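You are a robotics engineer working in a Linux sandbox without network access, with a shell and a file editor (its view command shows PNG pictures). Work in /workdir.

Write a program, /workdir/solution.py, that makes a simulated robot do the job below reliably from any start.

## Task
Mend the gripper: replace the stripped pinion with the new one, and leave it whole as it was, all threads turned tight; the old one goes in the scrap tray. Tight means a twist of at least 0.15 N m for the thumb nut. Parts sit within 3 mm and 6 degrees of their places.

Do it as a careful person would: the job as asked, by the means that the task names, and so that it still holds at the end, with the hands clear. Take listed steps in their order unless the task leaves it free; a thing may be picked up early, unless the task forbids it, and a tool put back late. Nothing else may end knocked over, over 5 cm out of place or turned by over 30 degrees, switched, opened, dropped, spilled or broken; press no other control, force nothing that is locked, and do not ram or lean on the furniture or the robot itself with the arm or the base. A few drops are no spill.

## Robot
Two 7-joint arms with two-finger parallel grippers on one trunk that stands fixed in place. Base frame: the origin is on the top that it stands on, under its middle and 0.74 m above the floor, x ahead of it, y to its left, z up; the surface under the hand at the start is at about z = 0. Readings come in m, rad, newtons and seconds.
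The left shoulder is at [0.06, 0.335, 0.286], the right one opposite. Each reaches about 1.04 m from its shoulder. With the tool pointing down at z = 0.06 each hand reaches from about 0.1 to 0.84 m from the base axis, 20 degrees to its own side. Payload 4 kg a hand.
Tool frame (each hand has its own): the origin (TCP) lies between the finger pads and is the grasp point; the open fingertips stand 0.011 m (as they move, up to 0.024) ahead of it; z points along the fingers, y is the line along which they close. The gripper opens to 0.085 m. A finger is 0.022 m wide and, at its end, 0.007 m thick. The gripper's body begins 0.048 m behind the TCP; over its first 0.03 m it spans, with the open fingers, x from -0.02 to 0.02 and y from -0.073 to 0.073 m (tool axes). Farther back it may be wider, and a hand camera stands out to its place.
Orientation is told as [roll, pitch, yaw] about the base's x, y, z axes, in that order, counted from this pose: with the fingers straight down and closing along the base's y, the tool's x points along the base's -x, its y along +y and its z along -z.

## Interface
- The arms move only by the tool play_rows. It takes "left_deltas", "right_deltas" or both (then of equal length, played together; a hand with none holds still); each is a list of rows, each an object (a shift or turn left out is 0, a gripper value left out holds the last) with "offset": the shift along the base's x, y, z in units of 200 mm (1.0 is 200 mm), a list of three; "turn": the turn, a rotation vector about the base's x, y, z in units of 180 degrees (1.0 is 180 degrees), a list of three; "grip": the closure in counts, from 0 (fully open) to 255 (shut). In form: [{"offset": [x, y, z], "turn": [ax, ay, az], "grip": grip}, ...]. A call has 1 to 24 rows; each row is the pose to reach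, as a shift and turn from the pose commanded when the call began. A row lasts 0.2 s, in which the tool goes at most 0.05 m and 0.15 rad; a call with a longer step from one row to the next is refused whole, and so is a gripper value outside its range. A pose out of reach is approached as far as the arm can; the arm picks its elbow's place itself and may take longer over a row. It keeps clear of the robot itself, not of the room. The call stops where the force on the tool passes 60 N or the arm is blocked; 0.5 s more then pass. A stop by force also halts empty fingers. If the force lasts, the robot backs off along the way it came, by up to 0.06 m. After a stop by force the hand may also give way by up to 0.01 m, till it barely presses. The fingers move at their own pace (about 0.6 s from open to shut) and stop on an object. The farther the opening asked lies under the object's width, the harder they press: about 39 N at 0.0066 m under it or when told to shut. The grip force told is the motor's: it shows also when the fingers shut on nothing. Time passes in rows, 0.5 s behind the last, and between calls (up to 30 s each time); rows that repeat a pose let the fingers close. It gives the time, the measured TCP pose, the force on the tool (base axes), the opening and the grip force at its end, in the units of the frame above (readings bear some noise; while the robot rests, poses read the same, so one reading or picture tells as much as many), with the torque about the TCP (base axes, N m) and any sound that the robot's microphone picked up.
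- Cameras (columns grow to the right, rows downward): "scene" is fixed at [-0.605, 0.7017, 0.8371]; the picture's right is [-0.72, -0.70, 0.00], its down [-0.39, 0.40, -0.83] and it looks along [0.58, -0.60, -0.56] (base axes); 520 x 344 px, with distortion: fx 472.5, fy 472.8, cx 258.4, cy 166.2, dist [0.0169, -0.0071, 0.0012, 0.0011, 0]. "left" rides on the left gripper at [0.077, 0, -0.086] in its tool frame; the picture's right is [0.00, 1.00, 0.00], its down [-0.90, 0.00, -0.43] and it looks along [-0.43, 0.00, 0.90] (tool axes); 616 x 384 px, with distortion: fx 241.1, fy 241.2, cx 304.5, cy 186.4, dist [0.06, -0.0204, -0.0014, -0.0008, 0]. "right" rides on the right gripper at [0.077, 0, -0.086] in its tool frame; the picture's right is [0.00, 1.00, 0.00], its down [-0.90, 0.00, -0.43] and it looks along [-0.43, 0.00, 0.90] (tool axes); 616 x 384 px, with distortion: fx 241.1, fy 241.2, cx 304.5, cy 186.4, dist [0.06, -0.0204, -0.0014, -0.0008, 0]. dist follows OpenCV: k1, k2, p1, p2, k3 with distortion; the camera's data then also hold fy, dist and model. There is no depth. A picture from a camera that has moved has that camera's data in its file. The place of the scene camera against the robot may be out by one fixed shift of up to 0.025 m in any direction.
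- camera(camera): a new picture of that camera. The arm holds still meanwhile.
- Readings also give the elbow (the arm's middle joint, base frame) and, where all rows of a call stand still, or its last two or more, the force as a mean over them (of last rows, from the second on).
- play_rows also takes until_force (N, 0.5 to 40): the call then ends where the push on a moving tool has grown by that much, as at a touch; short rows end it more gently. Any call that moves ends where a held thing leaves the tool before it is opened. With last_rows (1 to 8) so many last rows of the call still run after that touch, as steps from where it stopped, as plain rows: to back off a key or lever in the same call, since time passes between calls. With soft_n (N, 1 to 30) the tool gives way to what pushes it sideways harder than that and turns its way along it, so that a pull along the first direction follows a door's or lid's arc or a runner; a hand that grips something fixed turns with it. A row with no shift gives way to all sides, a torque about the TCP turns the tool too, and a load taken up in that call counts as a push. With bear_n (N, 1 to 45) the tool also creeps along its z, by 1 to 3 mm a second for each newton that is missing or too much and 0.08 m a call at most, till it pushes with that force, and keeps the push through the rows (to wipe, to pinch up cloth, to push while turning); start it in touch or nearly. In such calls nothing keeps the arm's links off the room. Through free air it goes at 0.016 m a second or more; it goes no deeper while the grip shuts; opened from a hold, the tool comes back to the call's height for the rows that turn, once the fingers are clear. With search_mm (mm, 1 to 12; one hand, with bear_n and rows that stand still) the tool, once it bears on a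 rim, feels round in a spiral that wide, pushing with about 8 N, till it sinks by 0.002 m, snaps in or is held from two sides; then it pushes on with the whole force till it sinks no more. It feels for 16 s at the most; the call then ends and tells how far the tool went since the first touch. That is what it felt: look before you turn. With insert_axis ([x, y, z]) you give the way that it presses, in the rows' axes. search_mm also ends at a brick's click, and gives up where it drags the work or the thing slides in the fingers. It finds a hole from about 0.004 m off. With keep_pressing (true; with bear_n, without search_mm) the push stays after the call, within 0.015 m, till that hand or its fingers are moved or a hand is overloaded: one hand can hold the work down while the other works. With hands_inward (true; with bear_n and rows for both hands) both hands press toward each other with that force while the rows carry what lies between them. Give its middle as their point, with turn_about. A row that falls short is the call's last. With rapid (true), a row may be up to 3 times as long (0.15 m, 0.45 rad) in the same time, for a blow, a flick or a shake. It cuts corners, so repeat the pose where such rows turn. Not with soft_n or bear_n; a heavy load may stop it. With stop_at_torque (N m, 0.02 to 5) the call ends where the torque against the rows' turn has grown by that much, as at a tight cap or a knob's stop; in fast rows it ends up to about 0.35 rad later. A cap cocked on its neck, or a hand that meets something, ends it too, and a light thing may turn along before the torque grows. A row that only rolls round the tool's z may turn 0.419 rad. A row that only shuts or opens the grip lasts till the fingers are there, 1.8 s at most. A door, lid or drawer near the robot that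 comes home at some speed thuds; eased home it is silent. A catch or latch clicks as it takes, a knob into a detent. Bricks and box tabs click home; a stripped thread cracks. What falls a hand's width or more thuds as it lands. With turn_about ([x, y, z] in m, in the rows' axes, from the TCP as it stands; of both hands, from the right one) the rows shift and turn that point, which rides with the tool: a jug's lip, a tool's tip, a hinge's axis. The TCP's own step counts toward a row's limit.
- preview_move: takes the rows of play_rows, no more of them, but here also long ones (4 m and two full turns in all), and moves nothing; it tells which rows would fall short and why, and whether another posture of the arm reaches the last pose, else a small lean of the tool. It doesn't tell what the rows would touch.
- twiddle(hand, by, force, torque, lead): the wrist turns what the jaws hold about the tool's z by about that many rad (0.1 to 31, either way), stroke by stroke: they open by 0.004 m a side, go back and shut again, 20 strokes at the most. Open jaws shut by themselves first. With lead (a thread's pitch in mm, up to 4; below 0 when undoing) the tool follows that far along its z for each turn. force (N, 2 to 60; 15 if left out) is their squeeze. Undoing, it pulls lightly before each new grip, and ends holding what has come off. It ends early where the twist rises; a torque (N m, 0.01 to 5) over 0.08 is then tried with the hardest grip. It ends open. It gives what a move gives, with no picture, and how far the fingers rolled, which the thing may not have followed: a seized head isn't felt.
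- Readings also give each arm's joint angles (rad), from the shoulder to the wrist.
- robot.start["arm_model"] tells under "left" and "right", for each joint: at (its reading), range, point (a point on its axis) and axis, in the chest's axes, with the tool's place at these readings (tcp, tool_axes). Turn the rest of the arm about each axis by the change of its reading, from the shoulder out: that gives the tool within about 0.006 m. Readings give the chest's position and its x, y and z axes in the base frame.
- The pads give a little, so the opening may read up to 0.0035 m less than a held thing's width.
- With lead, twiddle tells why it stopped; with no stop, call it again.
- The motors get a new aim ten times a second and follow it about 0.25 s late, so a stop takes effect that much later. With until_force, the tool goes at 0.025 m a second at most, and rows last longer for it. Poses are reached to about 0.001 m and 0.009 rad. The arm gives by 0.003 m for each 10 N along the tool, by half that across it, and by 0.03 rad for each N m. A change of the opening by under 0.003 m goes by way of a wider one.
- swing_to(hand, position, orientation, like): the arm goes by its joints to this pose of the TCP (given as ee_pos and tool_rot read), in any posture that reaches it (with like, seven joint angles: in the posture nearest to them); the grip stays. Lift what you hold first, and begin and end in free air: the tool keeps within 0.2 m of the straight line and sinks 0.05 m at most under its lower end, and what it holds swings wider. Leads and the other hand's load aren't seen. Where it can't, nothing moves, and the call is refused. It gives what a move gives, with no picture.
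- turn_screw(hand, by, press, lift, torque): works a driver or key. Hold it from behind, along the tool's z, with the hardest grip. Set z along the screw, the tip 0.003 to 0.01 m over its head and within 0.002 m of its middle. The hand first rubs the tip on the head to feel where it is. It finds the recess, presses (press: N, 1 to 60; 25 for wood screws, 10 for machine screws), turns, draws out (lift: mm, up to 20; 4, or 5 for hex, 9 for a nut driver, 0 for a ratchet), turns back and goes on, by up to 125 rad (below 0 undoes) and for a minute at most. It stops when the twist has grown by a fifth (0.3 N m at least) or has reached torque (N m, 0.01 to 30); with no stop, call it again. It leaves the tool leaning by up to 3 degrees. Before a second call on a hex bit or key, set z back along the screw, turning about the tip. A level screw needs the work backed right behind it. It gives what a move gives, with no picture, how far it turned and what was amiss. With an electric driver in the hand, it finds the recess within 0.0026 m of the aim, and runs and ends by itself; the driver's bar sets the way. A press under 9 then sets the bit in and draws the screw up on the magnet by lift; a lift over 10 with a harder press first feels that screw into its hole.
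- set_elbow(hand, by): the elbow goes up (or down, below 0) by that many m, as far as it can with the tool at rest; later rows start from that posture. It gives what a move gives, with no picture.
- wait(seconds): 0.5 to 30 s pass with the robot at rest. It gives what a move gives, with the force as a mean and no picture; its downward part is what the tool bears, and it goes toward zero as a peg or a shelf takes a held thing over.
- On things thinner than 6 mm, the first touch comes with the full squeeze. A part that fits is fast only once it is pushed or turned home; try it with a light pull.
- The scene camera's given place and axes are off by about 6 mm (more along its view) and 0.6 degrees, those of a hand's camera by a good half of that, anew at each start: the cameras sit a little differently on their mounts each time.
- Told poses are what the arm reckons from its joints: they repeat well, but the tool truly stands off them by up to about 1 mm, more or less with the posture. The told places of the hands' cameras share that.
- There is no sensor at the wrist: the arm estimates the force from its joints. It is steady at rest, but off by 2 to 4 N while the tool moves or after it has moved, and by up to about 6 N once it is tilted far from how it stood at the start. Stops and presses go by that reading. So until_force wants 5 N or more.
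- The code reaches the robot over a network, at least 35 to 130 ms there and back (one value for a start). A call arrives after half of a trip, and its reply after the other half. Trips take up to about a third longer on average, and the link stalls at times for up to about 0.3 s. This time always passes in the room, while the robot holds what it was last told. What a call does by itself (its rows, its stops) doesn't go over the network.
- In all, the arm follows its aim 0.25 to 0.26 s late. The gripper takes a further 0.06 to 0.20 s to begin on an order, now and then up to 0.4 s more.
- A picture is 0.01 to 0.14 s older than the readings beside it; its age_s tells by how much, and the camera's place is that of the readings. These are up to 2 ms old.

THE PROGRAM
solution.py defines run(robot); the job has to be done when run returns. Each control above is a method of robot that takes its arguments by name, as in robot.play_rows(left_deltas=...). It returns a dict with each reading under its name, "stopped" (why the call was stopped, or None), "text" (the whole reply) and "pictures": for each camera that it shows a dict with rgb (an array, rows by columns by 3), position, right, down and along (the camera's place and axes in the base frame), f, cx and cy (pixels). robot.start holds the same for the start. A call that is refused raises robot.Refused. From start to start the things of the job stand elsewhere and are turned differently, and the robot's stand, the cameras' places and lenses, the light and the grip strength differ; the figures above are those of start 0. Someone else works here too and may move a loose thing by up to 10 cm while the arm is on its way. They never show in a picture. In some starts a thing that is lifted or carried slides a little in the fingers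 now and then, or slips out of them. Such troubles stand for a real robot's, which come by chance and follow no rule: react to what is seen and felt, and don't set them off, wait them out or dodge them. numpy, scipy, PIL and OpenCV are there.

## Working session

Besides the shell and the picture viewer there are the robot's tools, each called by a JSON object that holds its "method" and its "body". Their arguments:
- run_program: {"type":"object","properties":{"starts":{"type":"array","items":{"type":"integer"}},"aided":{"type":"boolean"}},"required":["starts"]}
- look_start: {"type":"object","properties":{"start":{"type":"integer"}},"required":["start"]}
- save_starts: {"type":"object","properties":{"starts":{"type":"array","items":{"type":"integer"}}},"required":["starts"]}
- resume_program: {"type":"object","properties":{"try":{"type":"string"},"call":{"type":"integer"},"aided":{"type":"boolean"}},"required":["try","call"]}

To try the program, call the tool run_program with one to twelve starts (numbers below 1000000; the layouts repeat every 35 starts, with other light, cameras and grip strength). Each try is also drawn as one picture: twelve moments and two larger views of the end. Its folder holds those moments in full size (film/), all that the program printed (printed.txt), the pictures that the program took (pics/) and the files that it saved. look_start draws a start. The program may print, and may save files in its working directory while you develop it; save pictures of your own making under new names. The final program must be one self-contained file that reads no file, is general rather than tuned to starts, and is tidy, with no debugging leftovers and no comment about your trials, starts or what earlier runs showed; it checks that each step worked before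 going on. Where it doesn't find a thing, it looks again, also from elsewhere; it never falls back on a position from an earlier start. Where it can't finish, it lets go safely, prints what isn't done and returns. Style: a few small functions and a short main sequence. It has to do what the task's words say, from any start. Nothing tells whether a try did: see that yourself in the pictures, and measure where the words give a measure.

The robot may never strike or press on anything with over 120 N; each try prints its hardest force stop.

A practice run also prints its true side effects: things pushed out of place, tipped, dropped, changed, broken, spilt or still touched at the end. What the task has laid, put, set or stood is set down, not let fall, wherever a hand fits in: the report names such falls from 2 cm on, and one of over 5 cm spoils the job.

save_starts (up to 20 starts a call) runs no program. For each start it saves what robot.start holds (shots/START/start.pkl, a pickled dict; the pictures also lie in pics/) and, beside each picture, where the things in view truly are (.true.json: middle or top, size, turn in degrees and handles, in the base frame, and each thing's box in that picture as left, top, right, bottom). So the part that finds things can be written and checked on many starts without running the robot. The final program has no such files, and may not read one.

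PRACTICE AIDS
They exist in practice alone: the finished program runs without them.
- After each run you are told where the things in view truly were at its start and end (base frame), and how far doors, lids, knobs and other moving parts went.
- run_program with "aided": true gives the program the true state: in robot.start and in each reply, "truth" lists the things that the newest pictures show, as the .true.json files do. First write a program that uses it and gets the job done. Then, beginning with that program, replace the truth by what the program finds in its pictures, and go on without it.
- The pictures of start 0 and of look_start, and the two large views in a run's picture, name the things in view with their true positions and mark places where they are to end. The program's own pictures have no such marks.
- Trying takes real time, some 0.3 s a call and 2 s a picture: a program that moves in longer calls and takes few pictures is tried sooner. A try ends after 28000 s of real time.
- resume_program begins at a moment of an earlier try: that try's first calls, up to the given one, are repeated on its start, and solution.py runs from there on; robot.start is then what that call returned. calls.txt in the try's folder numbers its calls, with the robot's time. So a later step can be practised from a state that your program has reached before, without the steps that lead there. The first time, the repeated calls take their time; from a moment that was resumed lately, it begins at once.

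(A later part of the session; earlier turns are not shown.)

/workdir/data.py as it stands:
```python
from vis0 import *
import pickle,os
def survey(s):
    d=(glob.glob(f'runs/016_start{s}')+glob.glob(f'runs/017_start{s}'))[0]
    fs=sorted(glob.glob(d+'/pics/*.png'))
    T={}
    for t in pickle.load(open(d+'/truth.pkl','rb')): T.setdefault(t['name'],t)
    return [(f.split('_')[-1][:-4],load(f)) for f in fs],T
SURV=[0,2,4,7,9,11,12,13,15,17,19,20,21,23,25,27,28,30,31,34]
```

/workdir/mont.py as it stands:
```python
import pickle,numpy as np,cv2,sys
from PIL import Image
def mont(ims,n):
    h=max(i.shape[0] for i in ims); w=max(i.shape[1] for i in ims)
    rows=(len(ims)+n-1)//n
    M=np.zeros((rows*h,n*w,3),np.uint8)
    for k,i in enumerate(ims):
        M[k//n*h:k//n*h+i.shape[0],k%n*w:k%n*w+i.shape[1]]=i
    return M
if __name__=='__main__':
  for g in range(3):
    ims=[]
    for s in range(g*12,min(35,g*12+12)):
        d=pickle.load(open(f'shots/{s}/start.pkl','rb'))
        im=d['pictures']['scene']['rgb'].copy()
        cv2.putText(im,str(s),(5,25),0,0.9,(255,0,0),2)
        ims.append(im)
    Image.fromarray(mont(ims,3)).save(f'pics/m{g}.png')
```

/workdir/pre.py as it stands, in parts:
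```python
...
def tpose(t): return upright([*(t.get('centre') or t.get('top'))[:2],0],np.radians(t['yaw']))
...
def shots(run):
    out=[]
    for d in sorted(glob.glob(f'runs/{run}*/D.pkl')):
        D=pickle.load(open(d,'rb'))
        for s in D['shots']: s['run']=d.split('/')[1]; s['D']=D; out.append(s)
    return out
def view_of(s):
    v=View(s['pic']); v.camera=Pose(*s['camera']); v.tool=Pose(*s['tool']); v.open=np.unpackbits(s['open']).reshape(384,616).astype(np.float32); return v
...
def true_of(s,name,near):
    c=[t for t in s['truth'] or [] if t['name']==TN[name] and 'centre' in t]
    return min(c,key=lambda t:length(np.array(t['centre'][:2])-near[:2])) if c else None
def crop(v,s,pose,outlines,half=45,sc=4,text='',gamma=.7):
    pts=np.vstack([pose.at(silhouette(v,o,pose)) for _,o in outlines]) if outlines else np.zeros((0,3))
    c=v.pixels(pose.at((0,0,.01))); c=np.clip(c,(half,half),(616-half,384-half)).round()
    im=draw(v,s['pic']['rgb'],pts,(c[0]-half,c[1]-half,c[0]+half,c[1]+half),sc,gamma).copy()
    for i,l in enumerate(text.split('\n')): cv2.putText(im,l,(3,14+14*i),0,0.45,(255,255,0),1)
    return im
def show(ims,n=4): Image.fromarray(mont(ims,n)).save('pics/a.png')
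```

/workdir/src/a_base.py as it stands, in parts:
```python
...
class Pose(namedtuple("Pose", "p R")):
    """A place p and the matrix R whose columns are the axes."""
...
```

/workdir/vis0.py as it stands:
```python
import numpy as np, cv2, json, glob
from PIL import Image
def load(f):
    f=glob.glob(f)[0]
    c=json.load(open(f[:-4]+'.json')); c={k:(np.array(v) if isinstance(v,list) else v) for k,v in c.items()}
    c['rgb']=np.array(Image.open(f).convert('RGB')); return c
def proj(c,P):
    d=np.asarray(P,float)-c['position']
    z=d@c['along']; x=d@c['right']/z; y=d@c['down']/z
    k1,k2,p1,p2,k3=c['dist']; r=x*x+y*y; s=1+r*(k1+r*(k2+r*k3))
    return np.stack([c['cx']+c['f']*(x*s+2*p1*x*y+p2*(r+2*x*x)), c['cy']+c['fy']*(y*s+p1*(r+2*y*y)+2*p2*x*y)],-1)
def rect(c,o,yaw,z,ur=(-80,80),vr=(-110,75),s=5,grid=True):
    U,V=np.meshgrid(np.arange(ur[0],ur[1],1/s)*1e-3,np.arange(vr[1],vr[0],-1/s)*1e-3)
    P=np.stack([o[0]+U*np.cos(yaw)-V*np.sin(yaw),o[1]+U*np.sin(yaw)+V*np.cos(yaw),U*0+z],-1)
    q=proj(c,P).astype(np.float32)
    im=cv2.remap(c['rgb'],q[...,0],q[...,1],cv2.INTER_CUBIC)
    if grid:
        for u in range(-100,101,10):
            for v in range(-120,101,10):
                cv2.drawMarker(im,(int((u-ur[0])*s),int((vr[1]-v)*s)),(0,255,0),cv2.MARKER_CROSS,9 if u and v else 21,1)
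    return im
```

```bash
cd /workdir && cat src/e_kin.py src/f_arm.py
```

```text
# ------------------------------------------------------------------ the arms' postures

SIDES = {"left": 1.0, "right": -1.0}
SHOULDER, UPPER_ARM, FOREARM, HAND = np.array([0.06, 0.335, 0.286]), 0.4208, 0.3143, 0.3095
JOINT_LIMITS = np.array([3.05, 2.19, 3.05, 2.53, 3.05, 2.04, 3.05])
SWIVELS = np.linspace(-1.35, 1.35, 19)
HALF_TURN = np.diag([-1.0, -1.0, 1.0])
# Balls (x, y, z, radius) in the tool's frame that cover the hand; the first is the fingers' end.
HAND_BALLS = np.array([(0, 0, 0.012, 0.026), (0, 0.042, -0.05, 0.028), (0, -0.042, -0.05, 0.028),
                       (0.077, 0, -0.095, 0.028), (0.055, 0, -0.165, 0.03), (-0.045, 0, -0.085, 0.025),
                       *[(0, 0, -z, 0.046) for z in (0.1, 0.15, 0.2, 0.255, 0.31)]])
RADII = np.r_[HAND_BALLS[:, 3], np.full(13, 0.046)]


def zyz_angles(turns, flip_beyond):
    first, last = np.arctan2(turns[:, 1, 2], turns[:, 0, 2]), np.arctan2(turns[:, 2, 1], -turns[:, 2, 0])
    angles = np.c_[first, np.arccos(np.clip(turns[:, 2, 2], -1, 1)), last]
    flip = np.any(np.abs(angles) > flip_beyond, axis=1, keepdims=True)
    return np.where(flip, wrapped(angles * (1, -1, 1) + (np.pi, 0, np.pi)), angles)


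def postures(hand, tool):
    """Joint angles that reach the pose, one row for each swivel of the elbow; None if out of reach."""
    mirror = np.array([1, SIDES[hand], 1])
    axes = tool.R * np.outer(mirror, mirror)
    reach = tool.p * mirror - HAND * axes[:, 2] - SHOULDER
    span = length(reach)
    if not 0.15 < span < UPPER_ARM + FOREARM - 0.002:
        return None
    ahead = reach / span
    out = unit(np.cross(Z, ahead))
    bend = np.outer(np.cos(SWIVELS), np.cross(ahead, out)) + np.outer(np.sin(SWIVELS), out)
    along = (UPPER_ARM ** 2 - FOREARM ** 2 + span ** 2) / (2 * span)
    elbow = along * ahead + np.sqrt(UPPER_ARM ** 2 - along ** 2) * bend
    upper, fore, hinge = unit(elbow), unit(reach - elbow), np.cross(bend, ahead)
    shoulder = zyz_angles(np.stack([np.cross(hinge, upper), hinge, upper], 2), (9, 9, np.pi / 2))
    wrist = zyz_angles(np.stack([np.cross(hinge, fore), hinge, fore], 1) @ axes @ HALF_TURN, (2.2, 9, 9))
    return np.c_[shoulder * (-1, 1, 1), np.arccos(np.sum(upper * fore, 1)), wrist]


def balls(hand, joints):
    """The middles of the balls that cover hand and arm, for each row of joint angles."""
    upper = Rotation.from_euler("ZYZ", joints[:, :3] * (-1, 1, 1)).as_matrix()
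    fore = upper @ spin(joints[:, 3:4] * Y)
    tool = fore @ Rotation.from_euler("ZYZ", joints[:, 4:]).as_matrix() @ HALF_TURN
    upper, fore = UPPER_ARM * upper[:, None, :, 2], FOREARM * fore[:, None, :, 2]
    points = np.hstack([upper + fore + (HAND_BALLS[:, :3] + HAND * Z) @ tool.transpose(0, 2, 1),
                        upper + fore * np.linspace(0, 0.85, 7)[:, None], upper * np.linspace(0.4, 0.9, 6)[:, None]])
    return (SHOULDER + points) * (1, SIDES[hand], 1)


def strains(room, hand, joints):
    """How near each posture is to obstacles and joint limits: each that is met adds one."""
    points = balls(hand, joints)
    gaps = [(gap - RADII).min(1) / 0.016 for gap in room.gaps(points)]
    gaps += [(gap - RADII)[:, 1:].min(1) / 0.008 for gap in room.low_gaps(points)]
    slack = np.c_[JOINT_LIMITS - np.abs(joints), joints[:, 3] - 0.1] / 0.11
    return np.exp(-np.maximum(np.c_[np.transpose(gaps), slack], -6)).sum(1)


def best_posture(room, hand, tool):
    """The least strain with which the hand reaches the pose, and the joint angles for it."""
    joints = postures(hand, tool)
    if joints is None:
        return 999.0, None
    cost = strains(room, hand, joints) + 0.1 * SWIVELS ** 2 + 0.025 * joints[:, 6] ** 2
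    return cost.min(), joints[cost.argmin()]


def strain(room, hand, *tools):
    return max(best_posture(room, hand, tool)[0] for tool in tools)


def between(start, end, pace, turn_pace):
    """Poses in even steps from just after start to end."""
    step = start.step_to(end)
    count = int(np.ceil(max(length(step[:3]) / pace, length(step[3:]) / turn_pace, 1)))
    return [start.nudged(step * k / count) for k in range(1, count + 1)]


def path_strain(room, hand, corners, limit=999.0):
    worst = 0.0
    for start, end in zip(corners, corners[1:]):
        for tool in between(start, end, 0.04, 0.35):
            worst = max(worst, strain(room, hand, tool))
            if worst > limit:
                return worst
    return worst


def pointing_down(p, yaw, tilt=0.0):
    """The tool's pose at p; a tilt raises the camera's side of the hand."""
    return Pose(np.array(p, float), spin(yaw * Z) @ spin(tilt * Y) @ TOOL_DOWN)


def heading(tool):
    return np.arctan2(-tool.R[0, 1], tool.R[1, 1])


def facing_out(hand, p, tilt=0.0):
    """The pose at p, pointing down, at which the wrist is in the middle of its range."""
    away = p - SHOULDER * (1, SIDES[hand], 1)
    return pointing_down(p, np.arctan2(away[1], away[0]) + np.pi, tilt)


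def twist(hand, tool):
    """How far the wrist is wound from the middle of its range."""
    return wrapped(heading(tool) - heading(facing_out(hand, tool.p)))


# ------------------------------------------------------------------ moving an arm

HIGH = 0.37        # the TCP's height for swings, over everything on the table
EASY = 0.9         # a strain up to which a pose needs no second thought


def backed(tool, by):
    return tool.shifted(-by * tool.R[:, 2])


def corners_of(x, y, z):
    return np.array([(a, b, c) for a in x for b in y for c in z])


class Arm:
    """One arm with its gripper and camera."""

    def __init__(self, robot, hand, room):
        self.robot, self.hand, self.room, self.reply = robot, hand, room, robot.start
        self.pose = self.measured()
        self.held = None
        self.mounts, self.lens = [], None

    def reading(self, name):
        return self.reply[f"{self.hand}_{name}"]

    def measured(self):
        turn = Rotation.from_euler("xyz", self.reading("tool_rot")).as_matrix()
        return Pose(np.array(self.reading("ee_pos")), turn @ TOOL_DOWN)

    @property
    def opening(self):
        return self.reading("gripper_width")

    @property
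    def joints(self):
        return np.array(self.reading("joint angles"))

    def call(self, control, aim=None, **arguments):
        """Run a control and keep track of the commanded pose. Gives the reason of a stop, if any."""
        try:
            self.reply = getattr(self.robot, control)(**arguments)
        except self.robot.Refused as refusal:
            raise Setback(f"{control} was refused: {refusal}")
        stop = self.reply["stopped"] or next((key for key in self.reply if "out of reach" in key), "")
        self.pose = self.measured()
        if aim and not stop and length(aim.p - self.pose.p) < 0.002:
            self.pose = aim.towards(self.pose, 0.25)
        return stop

    def rows(self, tools):
        steps = [self.pose.step_to(tool) for tool in tools]
        return [{"offset": list(step[:3] / 0.2), "turn": list(step[3:] / np.pi)} for step in steps]

    def play(self, tools, closure=None, **options):
        rows = [row if closure is None else dict(row, grip=closure) for row in self.rows(tools)]
        stop = self.call("play_rows", tools[-1], **{f"{self.hand}_deltas": rows}, **options)
        self.check_hold()
        return stop

    def check_hold(self):
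        if self.held and self.opening < self.held.thing.grip.width - 0.005:
            held, self.held = self.held, None
            raise Dropped(held.thing)

    def move(self, *corners, pace=0.04):
        tools = [tool for start, end in zip((self.pose, *corners), corners)
                 for tool in between(start, end, pace, 0.13)]
        for first in range(0, len(tools), 24):
            stop = self.play(tools[first:first + 24])
            if stop:
                raise Setback(f"the {self.hand} arm was stopped: {stop}")

    def feel(self, goal, force=6):
        """Go to the goal slowly, or until the tool meets something. Gives the distance left."""
        way = unit(goal.p - self.pose.p)
        self.play(between(self.pose, goal, 0.005, 0.1)[:24], until_force=force)
        return (goal.p - self.pose.p) @ way

    def open(self, width):
        self.held = None
        self.play([self.pose], closure=int(np.clip(round(255 * (1 - width / 0.085)), 0, 255)))

    def grasp(self, hold):
        self.play([self.pose], closure=255)
        if abs(self.opening - hold.thing.grip.width) > 0.003:
            raise Setback(f"the fingers missed the {hold.thing.name}")
        self.held = hold

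    def reaches(self, corners):
        reply = self.robot.preview_move(**{f"{self.hand}_deltas": self.rows(corners)})
        return not any("would fall short" in key for key in reply)

    def routes(self, goal):
        """Ways to the goal that do not wind the wrist past its end, the short ones first."""
        ends = np.array([(*tool.p, np.arcsin(tool.R[2, 0]), twist(self.hand, tool)) for tool in (self.pose, goal)])
        wound = -SIDES[self.hand] * self.joints[6]
        ends[0, 4] = wound + wrapped(ends[0, 4] - wound)
        if np.ptp(ends[:, 4]) < 2.2:
            yield [goal]
        ends[:, 2] = ends[:, 2].max()
        shifts = corners_of(*[(0, -0.06, 0.06, -0.13, 0.13)] * 2, (0, 0.06, 0.14))
        for shift in sorted(shifts, key=lambda shift: length(shift * (1, 1, 3))):
            for share in 1.0, 0.3:
                yield [facing_out(self.hand, via[:3] + shift, via[3]).turned(share * via[4] * Z)
                       for via in np.linspace(*ends, 4)[1:3]] + [goal]

    def travel(self, goal):
        """Go to a pose clear of the table: low and direct if possible, else over the top."""
        limit = max(EASY, strain(self.room, self.hand, self.pose, goal) + 0.3)
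        if self.pose.p[2] < HIGH - 0.03:
            clear = (route for route in self.routes(goal)
                     if path_strain(self.room, self.hand, [self.pose, *route], limit) <= limit)
            for _, route in zip(range(6), clear):
                if self.reaches(route):
                    return self.move(*route, pace=0.03 if self.held else 0.04)
        self.swing(self.perch(goal), best_posture(self.room, self.hand, goal)[1])
        if not self.reaches([goal]):
            self.room.refused.append((self.hand, goal))
            raise Setback(f"the {self.hand} arm cannot reach {goal.p.round(2)}")
        self.move(goal)

    def perch(self, tool):
        """A high pose with a clear straight way to this one."""
        best, least = None, np.inf
        for shift in corners_of(*[(0, -0.08, 0.08, -0.17, 0.17)] * 2, [max(0, HIGH - tool.p[2])]):
            for high in (tool.shifted(shift), pointing_down(tool.p + shift, heading(tool))):
                extra = 2 * length(shift[:2])
                cost = extra + strain(self.room, self.hand, high)
                cost += path_strain(self.room, self.hand, [tool, high], least - cost)
                if cost < least:
                    best, least = high, cost
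        return best

    def swing(self, goal, near=None):
        """Rise, then swing to a high pose, in an easy posture that is not far from `near`."""
        if self.pose.p[2] < HIGH - 0.01:
            self.move(self.perch(self.pose))
        joints = postures(self.hand, goal)
        if joints is None:
            raise Setback(f"the {self.hand} arm cannot reach {goal.p.round(2)}")
        bias = SWIVELS ** 2 if near is None else np.sum((joints - near)[:, [0, 2]] ** 2, axis=1)
        like = joints[np.argmin(strains(self.room, self.hand, joints) + 0.2 * bias)]
        angles = Rotation.from_matrix(goal.R @ TOOL_DOWN).as_euler("xyz")
        stop = self.call("swing_to", goal, hand=self.hand, position=list(goal.p), orientation=list(angles),
                         like=list(like))
        self.check_hold()
        if stop:
            raise Setback(f"the {self.hand} arm was stopped: {stop}")

    def look(self, picture=None):
        view = View(picture or self.robot.camera(camera=self.hand)["pictures"][self.hand])
        self.mounts.append(self.measured().inverse() @ view.told)
        view.open[350:] = 0
        self.correct(view)
        return view

    def correct(self, view):
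        """Put the camera where the fingers show it to be, and leave the hand out of the picture."""
        if self.lens is None:
            return
        first = self.mounts[0]
        mount = first.nudged(np.mean([first.step_to(mount) for mount in self.mounts], axis=0))
        view.tool = view.told @ mount.inverse()
        view.camera = view.tool @ self.lens
        half, tip = self.opening / 2, fingertip(self.opening)
        for side in (-1, 1):
            pad = corners_of((-0.013, 0.011), side * (half + np.array([-0.001, 0.01])), (tip + 0.002, tip - 0.04))
            links = corners_of((-0.02, 0.02), side * (half + np.array([0, 0.035])), (tip - 0.04, -0.065))
            view.hide(view.tool.at(pad))
            view.hide(view.tool.at(np.vstack([links, [(0.005, side * (half + 0.013), tip)]])))
        if self.held:
            x, y, z = np.array(self.held.thing.grip.size) + 0.002
            view.hide((view.tool @ self.held.tool.inverse()).at(corners_of((-x, x), (-y, y), (-0.002, z))))

    def calibrate(self, views):
        """Find where the camera sits on the hand from pictures of its open fingers."""
        blend = copy.copy(views[0])
        blend.rgb, blend.camera = np.mean([view.rgb for view in views], axis=0), self.mounts[0]
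        blend.open = np.ones_like(blend.open)
        outline = [("dark", pads(self.opening))]
        seen, _ = fit(blend, outline, upright((0, 0, 0)), (0.009, 0.009, 0.012, 0, 0, 0), (3, 1.5))
        seen, share = fit(blend, outline, seen, (0.001, 0.001, 0.001, 0, 0, 0.015), (1.4, 0.8))
        self.lens = seen.inverse() @ self.mounts[0] if share > 0.4 else self.mounts[0]
        for view in views:
            self.correct(view)
```

```bash
cd /workdir && cat src/g_plan.py src/h_bench.py
```

```text
# ------------------------------------------------------------------ choosing hand, grip and place

CARRY = 0.06       # how high over the table a part is carried, just clear of the gripper
ANY_TURN = np.arange(12) * np.pi / 6
TILTS = (0.0, 0.25, -0.25, 0.5, -0.5, 0.75, 1.0)

# A way to hold a thing: the tool's pose in the thing's frame, and its tilt.
Hold = namedtuple("Hold", "thing tool tilt")
# A place for a thing, with the turns about the upright that are as good.
Site = namedtuple("Site", "pose turns")
# Who moves a thing, held how, from which pose to which.
Plan = namedtuple("Plan", "cost hand hold source goal")


def hold_of(thing, yaw=0.0, tilt=0.0):
    corner = -np.clip(tilt / 0.5, -1, 1) * 0.007
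    tool = pointing_down(Z * (thing.grip.tips + (0.0105 - abs(corner)) * abs(np.sin(tilt))), yaw, tilt)
    return Hold(thing, tool.shifted(-tool.R @ (corner, 0, fingertip(thing.grip.width))), tilt)


def site_of(thing, pose):
    """Where a part lies, with the turns that change nothing about it."""
    return Site(pose, [0.0] if thing is COVER else ANY_TURN)


def seat_of(room, thing):
    turns = {COVER.name: [0.0]}.get(thing.name, ANY_TURN if thing in NUTS else ANY_TURN[[0, 6]])
    return Site(room.places[GRIPPER.name] @ upright(thing.seat), turns)


def pinch(room, hold, tool):
    """How near the open fingers come to whatever lies round the part."""
    reach, tip = hold.thing.grip.opening / 2 + 0.004, fingertip(hold.thing.grip.opening)
    points = tool.at(corners_of((-0.007, 0.007), (-reach, reach), [tip]))
    return np.exp(min(-(room.clutter_gaps(points, hold.thing.name).min() - 0.004) / 0.002, 2))


def ease(room, site, options):
    """For each hand and hold: the least strain at the site, and the thing's pose that goes with it."""
    def cost(hand, hold, pose):
        tool = pose @ hold.tool
        refused = sum(hand == h and length(tool.step_to(other) / np.repeat([0.12, 0.4], 3)) < 1
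                      for h, other in room.refused)
        cramped = pinch(room, hold, tool) if pose.p[2] < 0.002 else 0
        return strain(room, hand, tool, backed(tool, 0.07)) + 0.4 * abs(hold.tilt) + 2 * refused + cramped

    poses = [site.pose.turned(turn * Z) for turn in site.turns]
    return [min(((cost(hand, hold, pose), pose) for pose in poses), key=cost_of) for hand, hold in options]


def plans(room, thing, source, goals, tilts=TILTS, hands=tuple(SIDES)):
    """For each goal, the best way to move the thing there from its source."""
    options = [(hand, hold_of(thing, yaw, tilt)) for hand in hands for tilt in tilts
               for yaw in ((0, np.pi) if thing is COVER else (0,))]
    starts = sorted(zip(ease(room, source, options), options), key=lambda pair: pair[0][0])[:6]
    starts, options = zip(*starts)
    return [min((Plan(max(start[0], end[0]) + 0.2 * (start[0] + end[0]), *option, start[1], end[1])
                 for option, start, end in zip(options, starts, ease(room, goal, options))), key=cost_of)
            for goal in goals]


def cost_of(option):
    return option[0]


def resting_places(room, thing, hand, most=5):
    """Free places near the gripper at which that hand works easily, the best first."""
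    places, space = GROUND[::4, ::4].reshape(-1, 3), room.room_at(thing.name)[::4, ::4].ravel() - thing.radius
    cost = np.exp(-np.maximum(space - 0.01, -0.04) / 0.011) + 5 * length(places - room.places[GRIPPER.name].p)
    near = np.argsort(cost)[:200]
    places, cost = places[near], cost[near]
    cost += [min(strain(room, hand, facing_out(hand, p + 0.04 * Z).turned(turn * Z)) for turn in (0, -1.2, 1.2))
             for p in places]
    found = []
    for place in places[np.argsort(cost)]:
        if len(found) < most and all(length(place - site.pose.p) > 0.05 for site in found):
            found.append(Site(upright(place, room.places[GRIPPER.name].yaw), ANY_TURN))
    return found


def best_plan(options, source):
    """The plan of least strain, where a short way counts too."""
    return min(options, key=lambda plan: plan.cost + 2 * length(plan.goal.p - source.p))


def look_pose(gripper, turn):
    """From here the hand's camera sees the whole gripper, and the fingers close across its cover."""
    tool = gripper @ pointing_down(0.115 * Z, turn)
    return tool.shifted(-0.033 * tool.R[:, 0])


def stance(room, hand):
    """The strain of working on the gripper with this hand, and from which of its two ends."""
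    gripper = room.places[GRIPPER.name]
    return min((strain(room, hand, look_pose(gripper, turn), gripper @ pointing_down(0.055 * Z, turn))
                + max(sweep(room, hand, gripper.at(nut.seat) + 0.028 * Z)[0] for nut in NUTS), turn)
               for turn in (0.0, np.pi))


def sweep(room, hand, place):
    """The easiest sweep of the wrist at this place: its cost, the yaw of its middle and its width."""
    yaws = np.arange(24) * np.pi / 12
    each = np.array([strain(room, hand, pointing_down(place, yaw)) for yaw in yaws])
    options = []
    for half, extra in (6, 0.0), (4, 0.3), (3, 0.6):
        worst = np.max([np.roll(each, k) for k in range(-half, half + 1)], axis=0)
        options.append((worst.min() + extra, yaws[worst.argmin()], half * 0.5))
    return min(options)


def rest_pose(room, hand, joints):
    """Where an idle arm waits: out to its side, as far as the room allows."""
    def cost(azimuth):
        tool = out_at(azimuth)
        there, posture = best_posture(room, hand, tool)
        way = strains(room, hand, np.linspace(joints, posture, 12)).max()
        return there + way + 0.5 * abs(azimuth - np.pi / 2)

    def out_at(azimuth):
        place = SHOULDER * (1, 1, 0) + 0.28 * spin(azimuth * Z) @ X + 0.42 * Z
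        return facing_out(hand, place * (1, SIDES[hand], 1))
    return out_at(min(np.arange(-1.2, 2.5, 0.2), key=cost))


# ------------------------------------------------------------------ finding and moving things

class Bench:
    """The two arms, and what they know of the things on the table."""

    def __init__(self, robot):
        self.robot, self.room = robot, Room()
        self.places = self.room.places
        self.arms = {hand: Arm(robot, hand, self.room) for hand in SIDES}
        self.parked, self.views, self.blanks = set(), [], []
        self.fitter = self.end = None

    def use(self, hand):
        """That arm, with the other one out of its way."""
        for other in self.arms.values():
            if other.hand != hand and other.hand not in self.parked:
                other.swing(rest_pose(self.room, other.hand, other.joints))
                self.parked.add(other.hand)
        self.parked.discard(hand)
        return self.arms[hand]

    def scene(self):
        return View(self.robot.camera(camera="scene")["pictures"]["scene"], doubt=0.01)

    def survey(self):
        """Look over the table with every camera, and choose the hand that works on the gripper."""
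        arms = sorted(self.arms.values(), key=lambda arm: SIDES[arm.hand] * arm.pose.p[1])
        views = {arm: [arm.look(self.robot.start["pictures"][arm.hand])] for arm in arms}
        for arm in arms:
            arm.move(arm.pose.shifted(max(HIGH - arm.pose.p[2], 0) * Z))
        for x, y, z, tilt in (0.30, 0.19, 0.40, 0.0), (0.14, 0.17, 0.42, -0.15):
            for arm in arms:
                arm.swing(pointing_down((x, SIDES[arm.hand] * y, z), np.pi, tilt))
                views[arm].append(arm.look())
        for arm in arms:
            arm.calibrate(views[arm])
            self.views += views[arm]
        self.views += [View(self.robot.start["pictures"]["scene"], doubt=0.01), self.scene()]
        for thing in GRIPPER, TRAY, NEW_PINION:
            self.find(thing)
            self.room.learn(self.views)
        _, self.end, self.fitter = min((*stance(self.room, hand), hand) for hand in SIDES)

    def find(self, thing):
        """Take the thing to be where the wide pictures show it, and look round further until they do."""
        self.places.pop(thing.name, None)
        allowed = self.room.possible(thing)
        for name, place in self.blanks:
            allowed &= (name != thing.name) | (length(GROUND - place) > 0.03)
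        for _ in self.look_round():
            for pose in sightings(self.views, thing, allowed):
                self.places[thing.name] = pose
                return
        raise Setback(f"the {thing.name} was not found")

    def look_round(self):
        yield
        for azimuth in -0.9, 0.0, -1.9, 0.9, -2.6:
            for hand, side in SIDES.items():
                place = (SHOULDER * (1, 1, 0) + 0.26 * spin(azimuth * Z) @ X + 0.42 * Z) * (1, side, 1)
                if strain(self.room, hand, facing_out(hand, place)) < EASY:
                    self.use(hand).swing(facing_out(hand, place))
                    self.views = [self.arms[hand].look(), self.scene()]
                    self.room.learn(self.views)
                    yield

    def sight(self, arm, thing):
        """Note where the hand's camera shows the thing now. Gives how far that is from where it was."""
        view, was = arm.look(), self.places[thing.name]
        pose = spot(view, thing, was, self.room.possible(thing))
        if pose is None:
            self.blanks.append((thing.name, was.p))
            self.find(thing)
            return np.inf
        self.places[thing.name] = pose
        self.room.learn([view])
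        return length(pose.p - was.p)

    def inspect(self):
        """Bring the working hand over the gripper and see exactly how that stands."""
        for _ in range(5):
            arm = self.use(self.fitter)
            arm.travel(look_pose(self.places[GRIPPER.name], self.end))
            if self.sight(arm, GRIPPER) < 0.012:
                return arm
        raise Setback("the gripper could not be made out")

    def fetch(self, thing, goals, **limits):
        """Pick a part up from the table in a way that suits one of the goals. Gives the plan."""
        for _ in range(5):
            pose = self.places[thing.name]
            plan = best_plan(plans(self.room, thing, site_of(thing, pose), goals, **limits), pose)
            arm, turn = self.use(plan.hand), pose.inverse() @ plan.source

            def tool():
                return self.places[thing.name] @ turn @ plan.hold.tool
            arm.open(thing.grip.opening)
            arm.travel(backed(tool(), 0.08))
            if self.sight(arm, thing) < 0.025:
                arm.move(backed(tool(), 0.045))
                if self.sight(arm, thing) < 0.005:
                    self.pick(arm, plan.hold, tool())
                    return plan
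                arm.move(backed(arm.pose, 0.035))
        raise Setback(f"the {thing.name} could not be made out")

    def pick(self, arm, hold, tool):
        arm.move(backed(tool, 0.03))
        if arm.feel(tool) > 0.003:
            raise Setback(f"something is in the way of the {hold.thing.name}")
        arm.grasp(hold)
        self.lift(arm)

    def lift(self, arm):
        self.places.pop(arm.held.thing.name, None)
        height = (arm.pose @ arm.held.tool.inverse()).p[2]
        arm.move(arm.pose.shifted((CARRY - height) * Z), pace=0.006 if height > 0.01 else 0.02)

    def set_down(self, arm, pose):
        thing, tool = arm.held.thing, pose @ arm.held.tool
        arm.travel(tool.shifted((CARRY - pose.p[2]) * Z))
        arm.move(tool.shifted(0.028 * Z))
        if arm.feel(tool.shifted(-0.004 * Z)) > 0.008:
            raise Setback(f"something is in the way of the {thing.name}")
        self.let_go(arm, 0.012)
        self.places[thing.name] = pose

    def let_go(self, arm, by):
        arm.open(arm.held.thing.grip.width + by)
        arm.move(backed(arm.pose, 0.06), pace=0.02)

    def shift(self, thing, goals):
        plan = self.fetch(thing, goals)
        self.set_down(self.arms[plan.hand], plan.goal)
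```

```bash
cd /workdir && cat src/i_job.py src/z_debug.py; cat x1.py; cat pre.py; cat lg.sh
```

```text
# ------------------------------------------------------------------ the steps of the job

def put_aside(bench, arm, goals=None):
    """Set the held part down at the easiest of some places, by default on the table nearby."""
    def cost(option):
        strain, pose = option
        step = arm.pose.step_to(pose @ arm.held.tool)
        return strain + 4 * length(step[:3]) + 0.05 * length(step[3:])

    goals = goals or resting_places(bench.room, arm.held.thing, arm.hand)
    bench.set_down(arm, min((ease(bench.room, goal, [(arm.hand, arm.held)])[0] for goal in goals), key=cost)[1])


def over_stud(bench, nut, way):
    """The tool's pose on the seated nut at the start of a stroke that way round, and the stroke's angle."""
    place = bench.places[GRIPPER.name].at(nut.seat) + hold_of(nut).tool.p
    _, middle, width = sweep(bench.room, bench.fitter, place)
    return pointing_down(place, middle + way * width / 2), way * width


def run_thread(arm, nut, tool, stroke):
    """Turn the nut stroke by stroke until it comes off or down. Gives what stopped it."""
    height = arm.pose.p[2] - tool.p[2]
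    for _ in range(int(62 / abs(stroke))):
        stop = arm.call("twiddle", hand=arm.hand, by=stroke, force=18, lead=np.sign(stroke))
        if stop:
            return stop
        if arm.opening < nut.grip.width:
            raise Setback(f"the {nut.name} is not between the fingers")
        height = max(height - 0.001 * stroke / (2 * np.pi), 0)
        arm.play([arm.pose.turned(k * stroke / 8 * Z) for k in range(1, 9)])
        arm.move(tool.shifted(height * Z))
    raise Setback(f"the {nut.name} turns without end")


def unscrew(bench, nut):
    arm = bench.inspect()
    tool, stroke = over_stud(bench, nut, -1)
    arm.open(0.036)
    arm.travel(backed(tool, 0.03))
    if arm.feel(tool) > 0.003:
        raise Setback(f"something is in the way of the {nut.name}")
    if "come off" not in run_thread(arm, nut, tool, stroke):
        raise Setback(f"the {nut.name} does not come off")
    arm.grasp(hold_of(nut))
    bench.lift(arm)
    put_aside(bench, arm)


def lift_out(bench, thing, opening):
    arm = bench.inspect()
    hold = hold_of(thing, bench.end)
    arm.open(opening)
    bench.pick(arm, hold, seat_of(bench.room, thing).pose @ hold.tool)
    return arm


def remove_cover(bench):
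    put_aside(bench, lift_out(bench, COVER, 0.052))


def tray_site(bench):
    return Site(upright(bench.places[TRAY.name].p + 0.004 * Z), ANY_TURN)


def scrap_pinion(bench):
    room, tray = bench.room, tray_site(bench)
    arm = lift_out(bench, OLD_PINION, 0.028)
    if ease(room, tray, [(arm.hand, arm.held)])[0][0] > EASY:
        onward = {plans(room, OLD_PINION, site, [tray])[0].cost: site
                  for site in resting_places(room, OLD_PINION, arm.hand, 8)}
        put_aside(bench, arm, [site for cost, site in onward.items() if cost < min(onward) + 0.3])
        arm = bench.arms[bench.fetch(OLD_PINION, [tray]).hand]
    for _ in range(4):
        pose = ease(room, tray_site(bench), [(arm.hand, arm.held)])[0][1]
        arm.travel((pose @ arm.held.tool).shifted(0.08 * Z))
        if bench.sight(arm, TRAY) < 0.02:
            return bench.set_down(arm, upright(tray_site(bench).pose.p, pose.yaw))
    raise Setback("the tray could not be made out")


def bring(bench, thing):
    """Take a part in the working hand and hold it over the gripper."""
    room, limits = bench.room, dict(tilts=[0.0], hands=[bench.fitter])
    for _ in range(2):
        source = site_of(thing, bench.places[thing.name])
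        direct = plans(room, thing, source, [seat_of(room, thing)], **limits)[0].cost
        if direct > 1.4 * EASY:
            stages = resting_places(room, thing, bench.fitter)
            if min(plans(room, thing, source, stages), key=cost_of).cost < direct - 0.3:
                bench.shift(thing, stages)
    plan = bench.fetch(thing, [seat_of(room, thing)], **limits)
    bench.arms[plan.hand].look()
    return bench.arms[plan.hand], plan.goal @ plan.hold.tool


def hover(bench, arm, thing, tool):
    arm.travel(tool.shifted((CARRY - thing.seat[2]) * Z))
    view, gripper = arm.look(), bench.places[GRIPPER.name]
    seen = spot(view, GRIPPER, gripper, bench.room.possible(GRIPPER))
    if seen is None or length(seen.p - gripper.p) > 0.002:
        raise Setback("the gripper is not where it was")


def insert(bench, thing, opening):
    bench.inspect()
    arm, tool = bring(bench, thing)
    hover(bench, arm, thing, tool)
    arm.move(tool.shifted(0.022 * Z))
    arm.look()
    if arm.feel(tool.shifted(-0.003 * Z)) > 0.006:
        arm.play([arm.pose] * 4, bear_n=8)
    for angle in (0.1, 0.2) if thing is NEW_PINION else ():
        if arm.pose.p[2] > tool.p[2] + 0.003:
            arm.play([arm.pose.turned(angle * k * Z) for k in (0.5, 1, 0.5, 0, -0.5, -1, -0.5, 0)], bear_n=6)
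    if arm.pose.p[2] > tool.p[2] + 0.003:
        arm.play([arm.pose] * 3, bear_n=8, search_mm=3)
    if arm.pose.p[2] > tool.p[2] + 0.003:
        raise Setback(f"the {thing.name} does not go in")
    arm.move(arm.pose.shifted(0.0008 * Z))
    bench.let_go(arm, opening - thing.grip.width)


def screw_on(bench, nut):
    bench.inspect()
    arm, _ = bring(bench, nut)
    tool, stroke = over_stud(bench, nut, 1)
    hover(bench, arm, nut, tool)
    arm.feel(tool.shifted(0.003 * Z), force=5)
    arm.held = None
    run_thread(arm, nut, tool, stroke)
    tighten(bench, nut)


def tighten(bench, nut):
    arm = bench.arms[bench.fitter]
    arm.move(backed(arm.pose, 0.03), pace=0.02)
    bench.inspect()
    tool, _ = over_stud(bench, nut, 1)
    arm.open(0.036)
    arm.travel(backed(tool, 0.03))
    arm.feel(tool)
    arm.grasp(hold_of(nut))
    arm.play([arm.pose] * 5, bear_n=15)
    arm.play([arm.pose.turned(-0.04 * k * Z) for k in range(1, 25)], bear_n=15, stop_at_torque=0.35)
    bench.let_go(arm, 0.012)


STEPS = [("look over the table", Bench.survey),
         *[(f"take off the {nut.name}", unscrew, nut) for nut in NUTS],
         ("take off the cover", remove_cover),
         ("put the old pinion in the scrap tray", scrap_pinion),
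         ("fit the new pinion", insert, NEW_PINION, 0.028),
         ("put the cover back", insert, COVER, 0.052),
         *[(f"screw on the {nut.name}", screw_on, nut) for nut in NUTS],
         ("look at the work", Bench.inspect)]


def run(robot):
    bench = Bench(robot)
    for name, step, *arguments in STEPS:
        note(bench, name)
        try:
            step(bench, *arguments)
        except Setback as setback:
            print("not done:", name, "-", setback)
            return


# ---- development only
import pickle, time, traceback, sys
_LOG = open('log.txt', 'w'); _SHOTS = []; _T = {}; _STATE = {'step': '', 't': 0, 'n': 0}
def log(*a):
    print(*a, file=_LOG); _LOG.flush()
def note(bench, name):
    _STATE['step'] = name; _STATE['bench'] = bench
    log(f"==== {name} t={_STATE['t']} cpu={time.process_time():.0f} fitter={bench.fitter}")
def _fmt(t):
    c = t.get('centre') or t.get('top')
    return f"{t['name'][:8]}{c} y{t['yaw']:.0f}" + (f" T{t['tilt']}" if t.get('tilt') else '')
class _Robot:
    def __init__(s, r): s._r = r; s.start = r.start; s.Refused = r.Refused
    def __getattr__(s, name):
        f = getattr(s._r, name)
        def g(**k):
            try: r = f(**k)
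            except s._r.Refused as e:
                log('  REFUSED', name, str(e)[:300]); raise
            _STATE['n'] += 1
            _STATE['t'] = r.get('time', _STATE['t'])
            if name == 'camera':
                _STATE['truth'] = r.get('truth'); _STATE['pic'] = r['pictures'][k['camera']]
                log(f"  #{_STATE['n']} pic {k['camera']}", *[_fmt(t) for t in r.get('truth', []) if t['name'] not in ('leaflet', 'calculator', 'hex key set', 'safety goggles') and 'centre' in t])
            elif name == 'preview_move':
                bad = [v for kk, v in r.items() if 'fall short' in kk]
                if bad: log('  preview short', str(bad)[:200])
            else:
                h = k.get('hand') or ('left' if 'left_deltas' in k else 'right')
                opts = {a: b for a, b in k.items() if a not in ('left_deltas', 'right_deltas', 'hand', 'position', 'orientation', 'like')}
                ex = {a: b for a, b in r.items() if not a.startswith(('left_', 'right_', 'chest')) and a not in ('text', 'truth', 'pictures', 'time') and b is not None and 'joints allow' not in a}
                log(f"  #{_STATE['n']} t{r['time']} {name[:5]} {h[0]} {opts or ''} p{r[h+'_ee_pos']} r{r[h+'_tool_rot']} w{r[h+'_gripper_width']} F{r[h+'_contact_force']} Mz{r[h+'_moment'][2]} q7 {r[h+'_joint angles'][6]}", str(ex)[:330] if ex else '')
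            return r
        return g
_look = Arm.look
def _look2(self, picture=None):
    v = _look(self, picture)
    if picture is None:
        b = _STATE.get('bench')
        _SHOTS.append(dict(n=_STATE['n'], step=_STATE['step'], hand=self.hand, pic={**_STATE['pic']}, camera=tuple(v.camera), tool=tuple(getattr(v, 'tool', v.camera)), open=np.packbits(v.open > 0.5),
            opening=self.opening, truth=_STATE.get('truth'), held=self.held and (self.held.thing.name, tuple(self.held.tool)), places={k: tuple(p) for k, p in b.places.items()}))
    return v
Arm.look = _look2
_spot = spot
def spot(view, thing, guess, allowed, *a, **k):
    p = _spot(view, thing, guess, allowed, *a, **k)
    if _SHOTS: _SHOTS[-1]['spot'] = (thing.name, tuple(guess), p and tuple(p))
    log('     spot', thing.name, guess.p.round(4), '->', p and f'{p.p.round(4)} {np.degrees(p.yaw):.1f}')
    return p
_run = run
def run(robot):
    try:
        _run(_Robot(robot))
        b = _STATE['bench']
        if 'look at' not in _STATE['step']:
            for h, a in b.arms.items():
                if h not in b.parked:
                    a.call('wait', seconds=2); a.look()
    except Exception:
        traceback.print_exc(file=_LOG); print(traceback.format_exc()[-600:])
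    log('end', _STATE['t'], 'cpu', time.process_time()); print('t', _STATE['t'], 'cpu', round(time.process_time()))
    b = _STATE['bench']
    pickle.dump(dict(shots=_SHOTS, free=np.packbits(b.room.free), leaflet=b.room.leaflet and tuple(b.room.leaflet), wall=b.room.wall), open('D.pkl', 'wb'))

def run(robot):
    robot = _Robot(robot)
    arm = Arm(robot, 'right', Room())
    robot.camera(camera='right')
    stop = arm.call('twiddle', hand='right', by=3.0, force=8, lead=1, torque=0.05)
    robot.camera(camera='right')
    arm.play([arm.pose], closure=255)
    robot.camera(camera='right')
    arm.play([arm.pose] * 5, bear_n=20, keep_pressing=True)
    for i in range(14):
        arm.play([arm.pose.turned(-0.03 * k * Z) for k in (1, 2, 2, 2, 2)], bear_n=20, keep_pressing=True)
        robot.camera(camera='right')
import glob
exec(''.join(open(f).read() for f in sorted(glob.glob('/workdir/src/[a-y]_*.py'))))
import pickle,time,json
from PIL import Image
from mont import mont
from vis0 import load
np.set_printoptions(precision=2,suppress=True,linewidth=220)
def rot(rpy): return Rotation.from_euler('xyz', rpy).as_matrix() @ TOOL_DOWN
def draw(v,rgb,pts,box=None,s=3,gamma=.7):
    im=cv2.resize((255*(rgb/255.)**gamma).astype(np.uint8),None,fx=s,fy=s,interpolation=cv2.INTER_CUBIC)
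    for p in v.pixels(pts): cv2.circle(im,tuple(((p+.5)*s-.5).round().astype(int)),1,(0,255,0),-1)
    if box is not None:
        x0,y0,x1,y1=[max(0,int(b*s)) for b in box]; im=im[y0:y1,x0:x1]
    return im
from scipy.ndimage import map_coordinates
def offsets(v,img,P,N,rng=3.0):
    """sub-pixel edge positions: returns (pixel found, pixel normal, strength); tangent taken from N's perpendicular is supplied by caller"""
    q=v.pixels(P); n=N
    t=np.arange(-rng,rng+.01,.1)
    S=q[:,None]+t[None,:,None]*n[:,None]
    g=cv2.GaussianBlur(img,(0,0),.7)
    val=map_coordinates(g,[S[...,1],S[...,0]],order=3,mode='nearest')
    d=-np.gradient(val,.1,axis=1); k=d.argmax(1)
    return q+t[k][:,None]*n,d.max(1)*((k>0)&(k<len(t)-1))
from data import survey,SURV
NOM=Pose(np.array([.0768,0,-.0862]),np.column_stack([Y,unit(np.array([-.9025,0,-.4307])),unit(np.array([-.4307,0,.9025]))]))
def calibrated(s):
    L,T=survey(s); V=[]
    for h in ('left','right'):
        vs=[View(p) for n,p in L if n==h]
        m=View([p for n,p in L if n==h][0]); m.rgb=np.mean([v.rgb for v in vs],0); m.camera=NOM
        P,q=fit(m,[('dark',pads(.0852))],upright((0,0,0)),(.009,.009,.012,0,0,0),(3,1.5))
        P,q=fit(m,[('dark',pads(.0852))],P,(.001,.001,.001,0,0,.015),(1.4,.8))
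        for v in vs:
            v.camera=v.told@NOM.inverse()@P.inverse()@NOM
            v.open[(np.arange(384)[:,None]>225)&(np.abs(np.arange(616)-305)>45)]=0; v.open[355:]=0
        V+=vs
    return V+[View(p,.01) for n,p in L if n=='scene'],T
def tpose(t): return upright([*(t.get('centre') or t.get('top'))[:2],0],np.radians(t['yaw']))
def saved_room(s):
    room=Room(); room.free,L,room.wall,P=pickle.load(open(f'pics/room{s}.pkl','rb')); room.leaflet=Pose(*L); room.places={k:Pose(*v) for k,v in P.items()}
    return room
def shots(run):
    out=[]
    for d in sorted(glob.glob(f'runs/{run}*/D.pkl')):
        D=pickle.load(open(d,'rb'))
        for s in D['shots']: s['run']=d.split('/')[1]; s['D']=D; out.append(s)
    return out
def view_of(s):
    v=View(s['pic']); v.camera=Pose(*s['camera']); v.tool=Pose(*s['tool']); v.open=np.unpackbits(s['open']).reshape(384,616).astype(np.float32); return v
def room_of(s):
    r=Room(); D=s['D']; r.free=np.unpackbits(D['free'])[:450*350].reshape(450,350)>0; r.leaflet=D['leaflet'] and Pose(*D['leaflet']); r.wall=D['wall']; r.places={k:Pose(*v) for k,v in s['places'].items()}; return r
TN={'cover':'window cover','old pinion':'stripped pinion','new pinion':'new pinion','first thumb nut':'thumb nut','second thumb nut':'thumb nut','gripper':'gripper body','scrap tray':'scrap tray'}
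def true_of(s,name,near):
    c=[t for t in s['truth'] or [] if t['name']==TN[name] and 'centre' in t]
    return min(c,key=lambda t:length(np.array(t['centre'][:2])-near[:2])) if c else None
def crop(v,s,pose,outlines,half=45,sc=4,text='',gamma=.7):
    pts=np.vstack([pose.at(silhouette(v,o,pose)) for _,o in outlines]) if outlines else np.zeros((0,3))
    c=v.pixels(pose.at((0,0,.01))); c=np.clip(c,(half,half),(616-half,384-half)).round()
    im=draw(v,s['pic']['rgb'],pts,(c[0]-half,c[1]-half,c[0]+half,c[1]+half),sc,gamma).copy()
    for i,l in enumerate(text.split('\n')): cv2.putText(im,l,(3,14+14*i),0,0.45,(255,255,0),1)
    return im
def show(ims,n=4): Image.fromarray(mont(ims,n)).save('pics/a.png')
#!/bin/bash
# lg.sh run start from-pattern nlines width
f=$(ls -d runs/$1*_start$2)/log.txt
sed -n "/$3/,\$p" $f | grep -v ' pic ' | sed -E "s/'stopped': //; s/stopped in row [0-9]+ \((left|right) hand\): the force on the tool changed.*/FORCE/; s/ \(1 is at the shoulder\)//g; s/; another posture of the arm reaches the last pose/ AP/; s/play_ //; s/, /,/g; s/0\././g" | awk '/preview short/{n++; if(n>1) next} !/preview short/{n=0} {print}' | { if [ "${4:0:1}" = "-" ]; then tail -n ${4:1}; else head -n ${4:-30}; fi; } | cut -c1-${5:-200}
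```

View /workdir/start0/pics/000_scene.png

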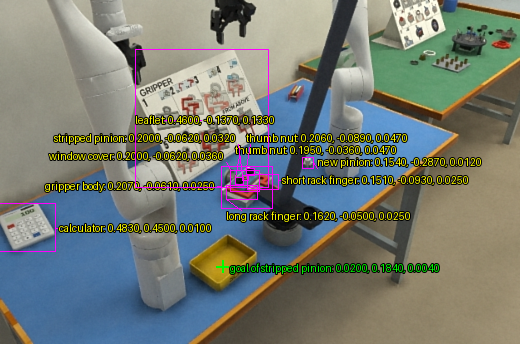

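```bash
cd /workdir && ls runs | tail -40; ls runs/021_start7; cat runs/021_start7/printed.txt | head -30; nproc; free -g
```

```text
016_start2
016_start21
016_start23
016_start25
016_start27
016_start28
016_start7
016_start9
017_start13
017_start15
017_start19
017_start20
017_start30
017_start31
017_start34
017_start4
018_start0
018_start10
018_start14
018_start16
018_start29
018_start8
019_start0
019_start23
019_start3
019_start7
020_start3
021_start1
021_start12
021_start13
021_start17
021_start2
021_start20
021_start23
021_start3
021_start30
021_start4
021_start7
021_start9
022_start7
D.pkl
calls.txt
film
film.png
log.txt
pics
printed.txt
solution.py
not done: screw on the second thumb nut - the second thumb nut could not be made out
t 1023.1 cpu 30
2
               total        used        free      shared  buff/cache   available
Mem:               3           0           3           0           0           3
Swap:              0           0           0
```

```bash
cd /workdir && cat > t.py <<'E'
from pre import *
S=shots('021')+shots('019')+shots('018')
rows=[]
for s in S:
    if 'spot' in s and 'nut' in s['spot'][0]:
        name,guess,got=s['spot']; guess=Pose(*guess)
        t=true_of(s,name,guess.p)
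        if t is None: continue
        v=view_of(s); tp=tpose(t)
        rows.append((s,v,guess,tp,t))
print(len(rows))
ims=[]
for s,v,guess,tp,t in rows[:24]:
    ims.append(crop(v,s,tp,[],half=36,sc=3,text=f"{s['run'][4:]} #{s['n']}",gamma=.45))
show(ims,6)
E
python3 t.py
```

```text
Traceback (most recent call last):
  File "/workdir/t.py", line 2, in <module>
    S=shots('021')+shots('019')+shots('018')
                                ~~~~~^^^^^^^
  File "/workdir/pre.py", line 47, in shots
    for s in D['shots']: s['run']=d.split('/')[1]; s['D']=D; out.append(s)
             ~^^^^^^^^^
TypeError: list indices must be integers or slices, not str
```

View /workdir/pics/a.png

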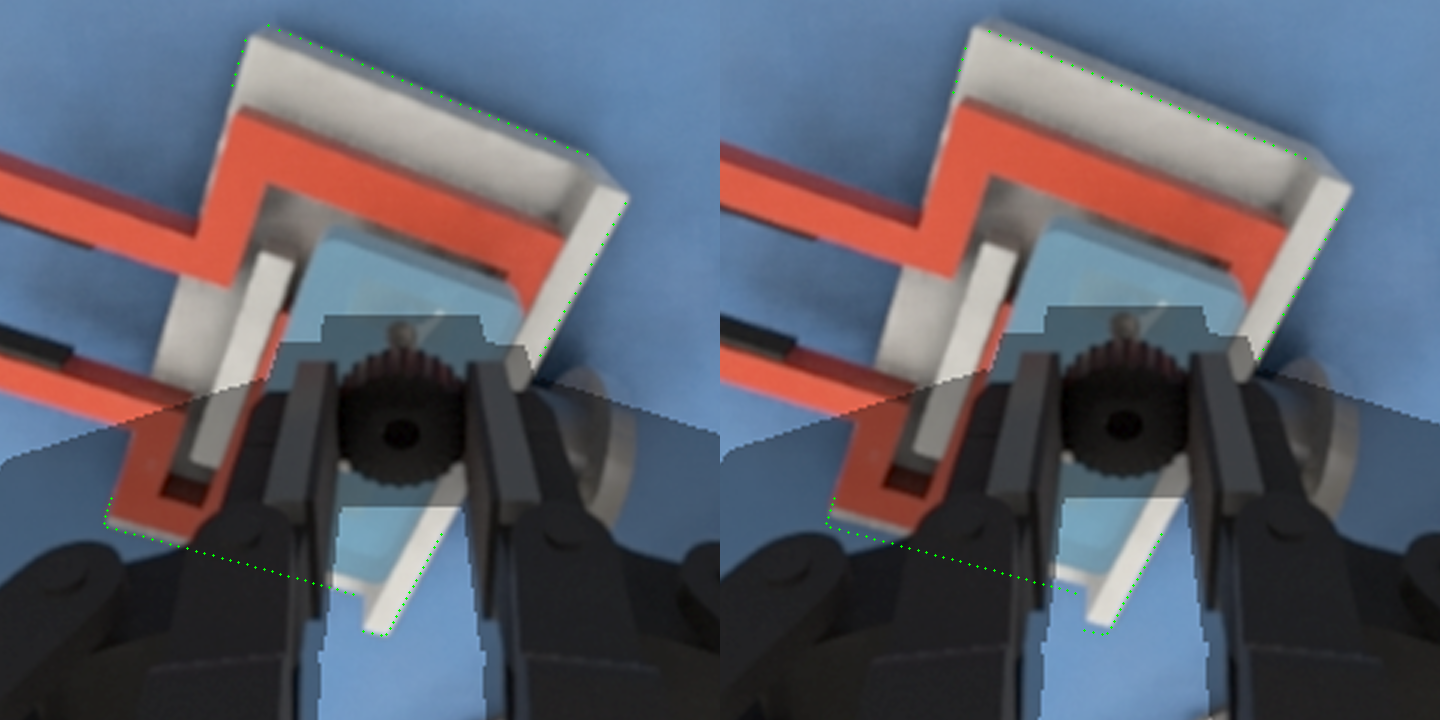

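```bash
cd /workdir && sed -i "s/S=shots('021')+shots('019')+shots('018')/S=shots('021')+shots('019')/" t.py && python3 t.py
```

```text
26
```

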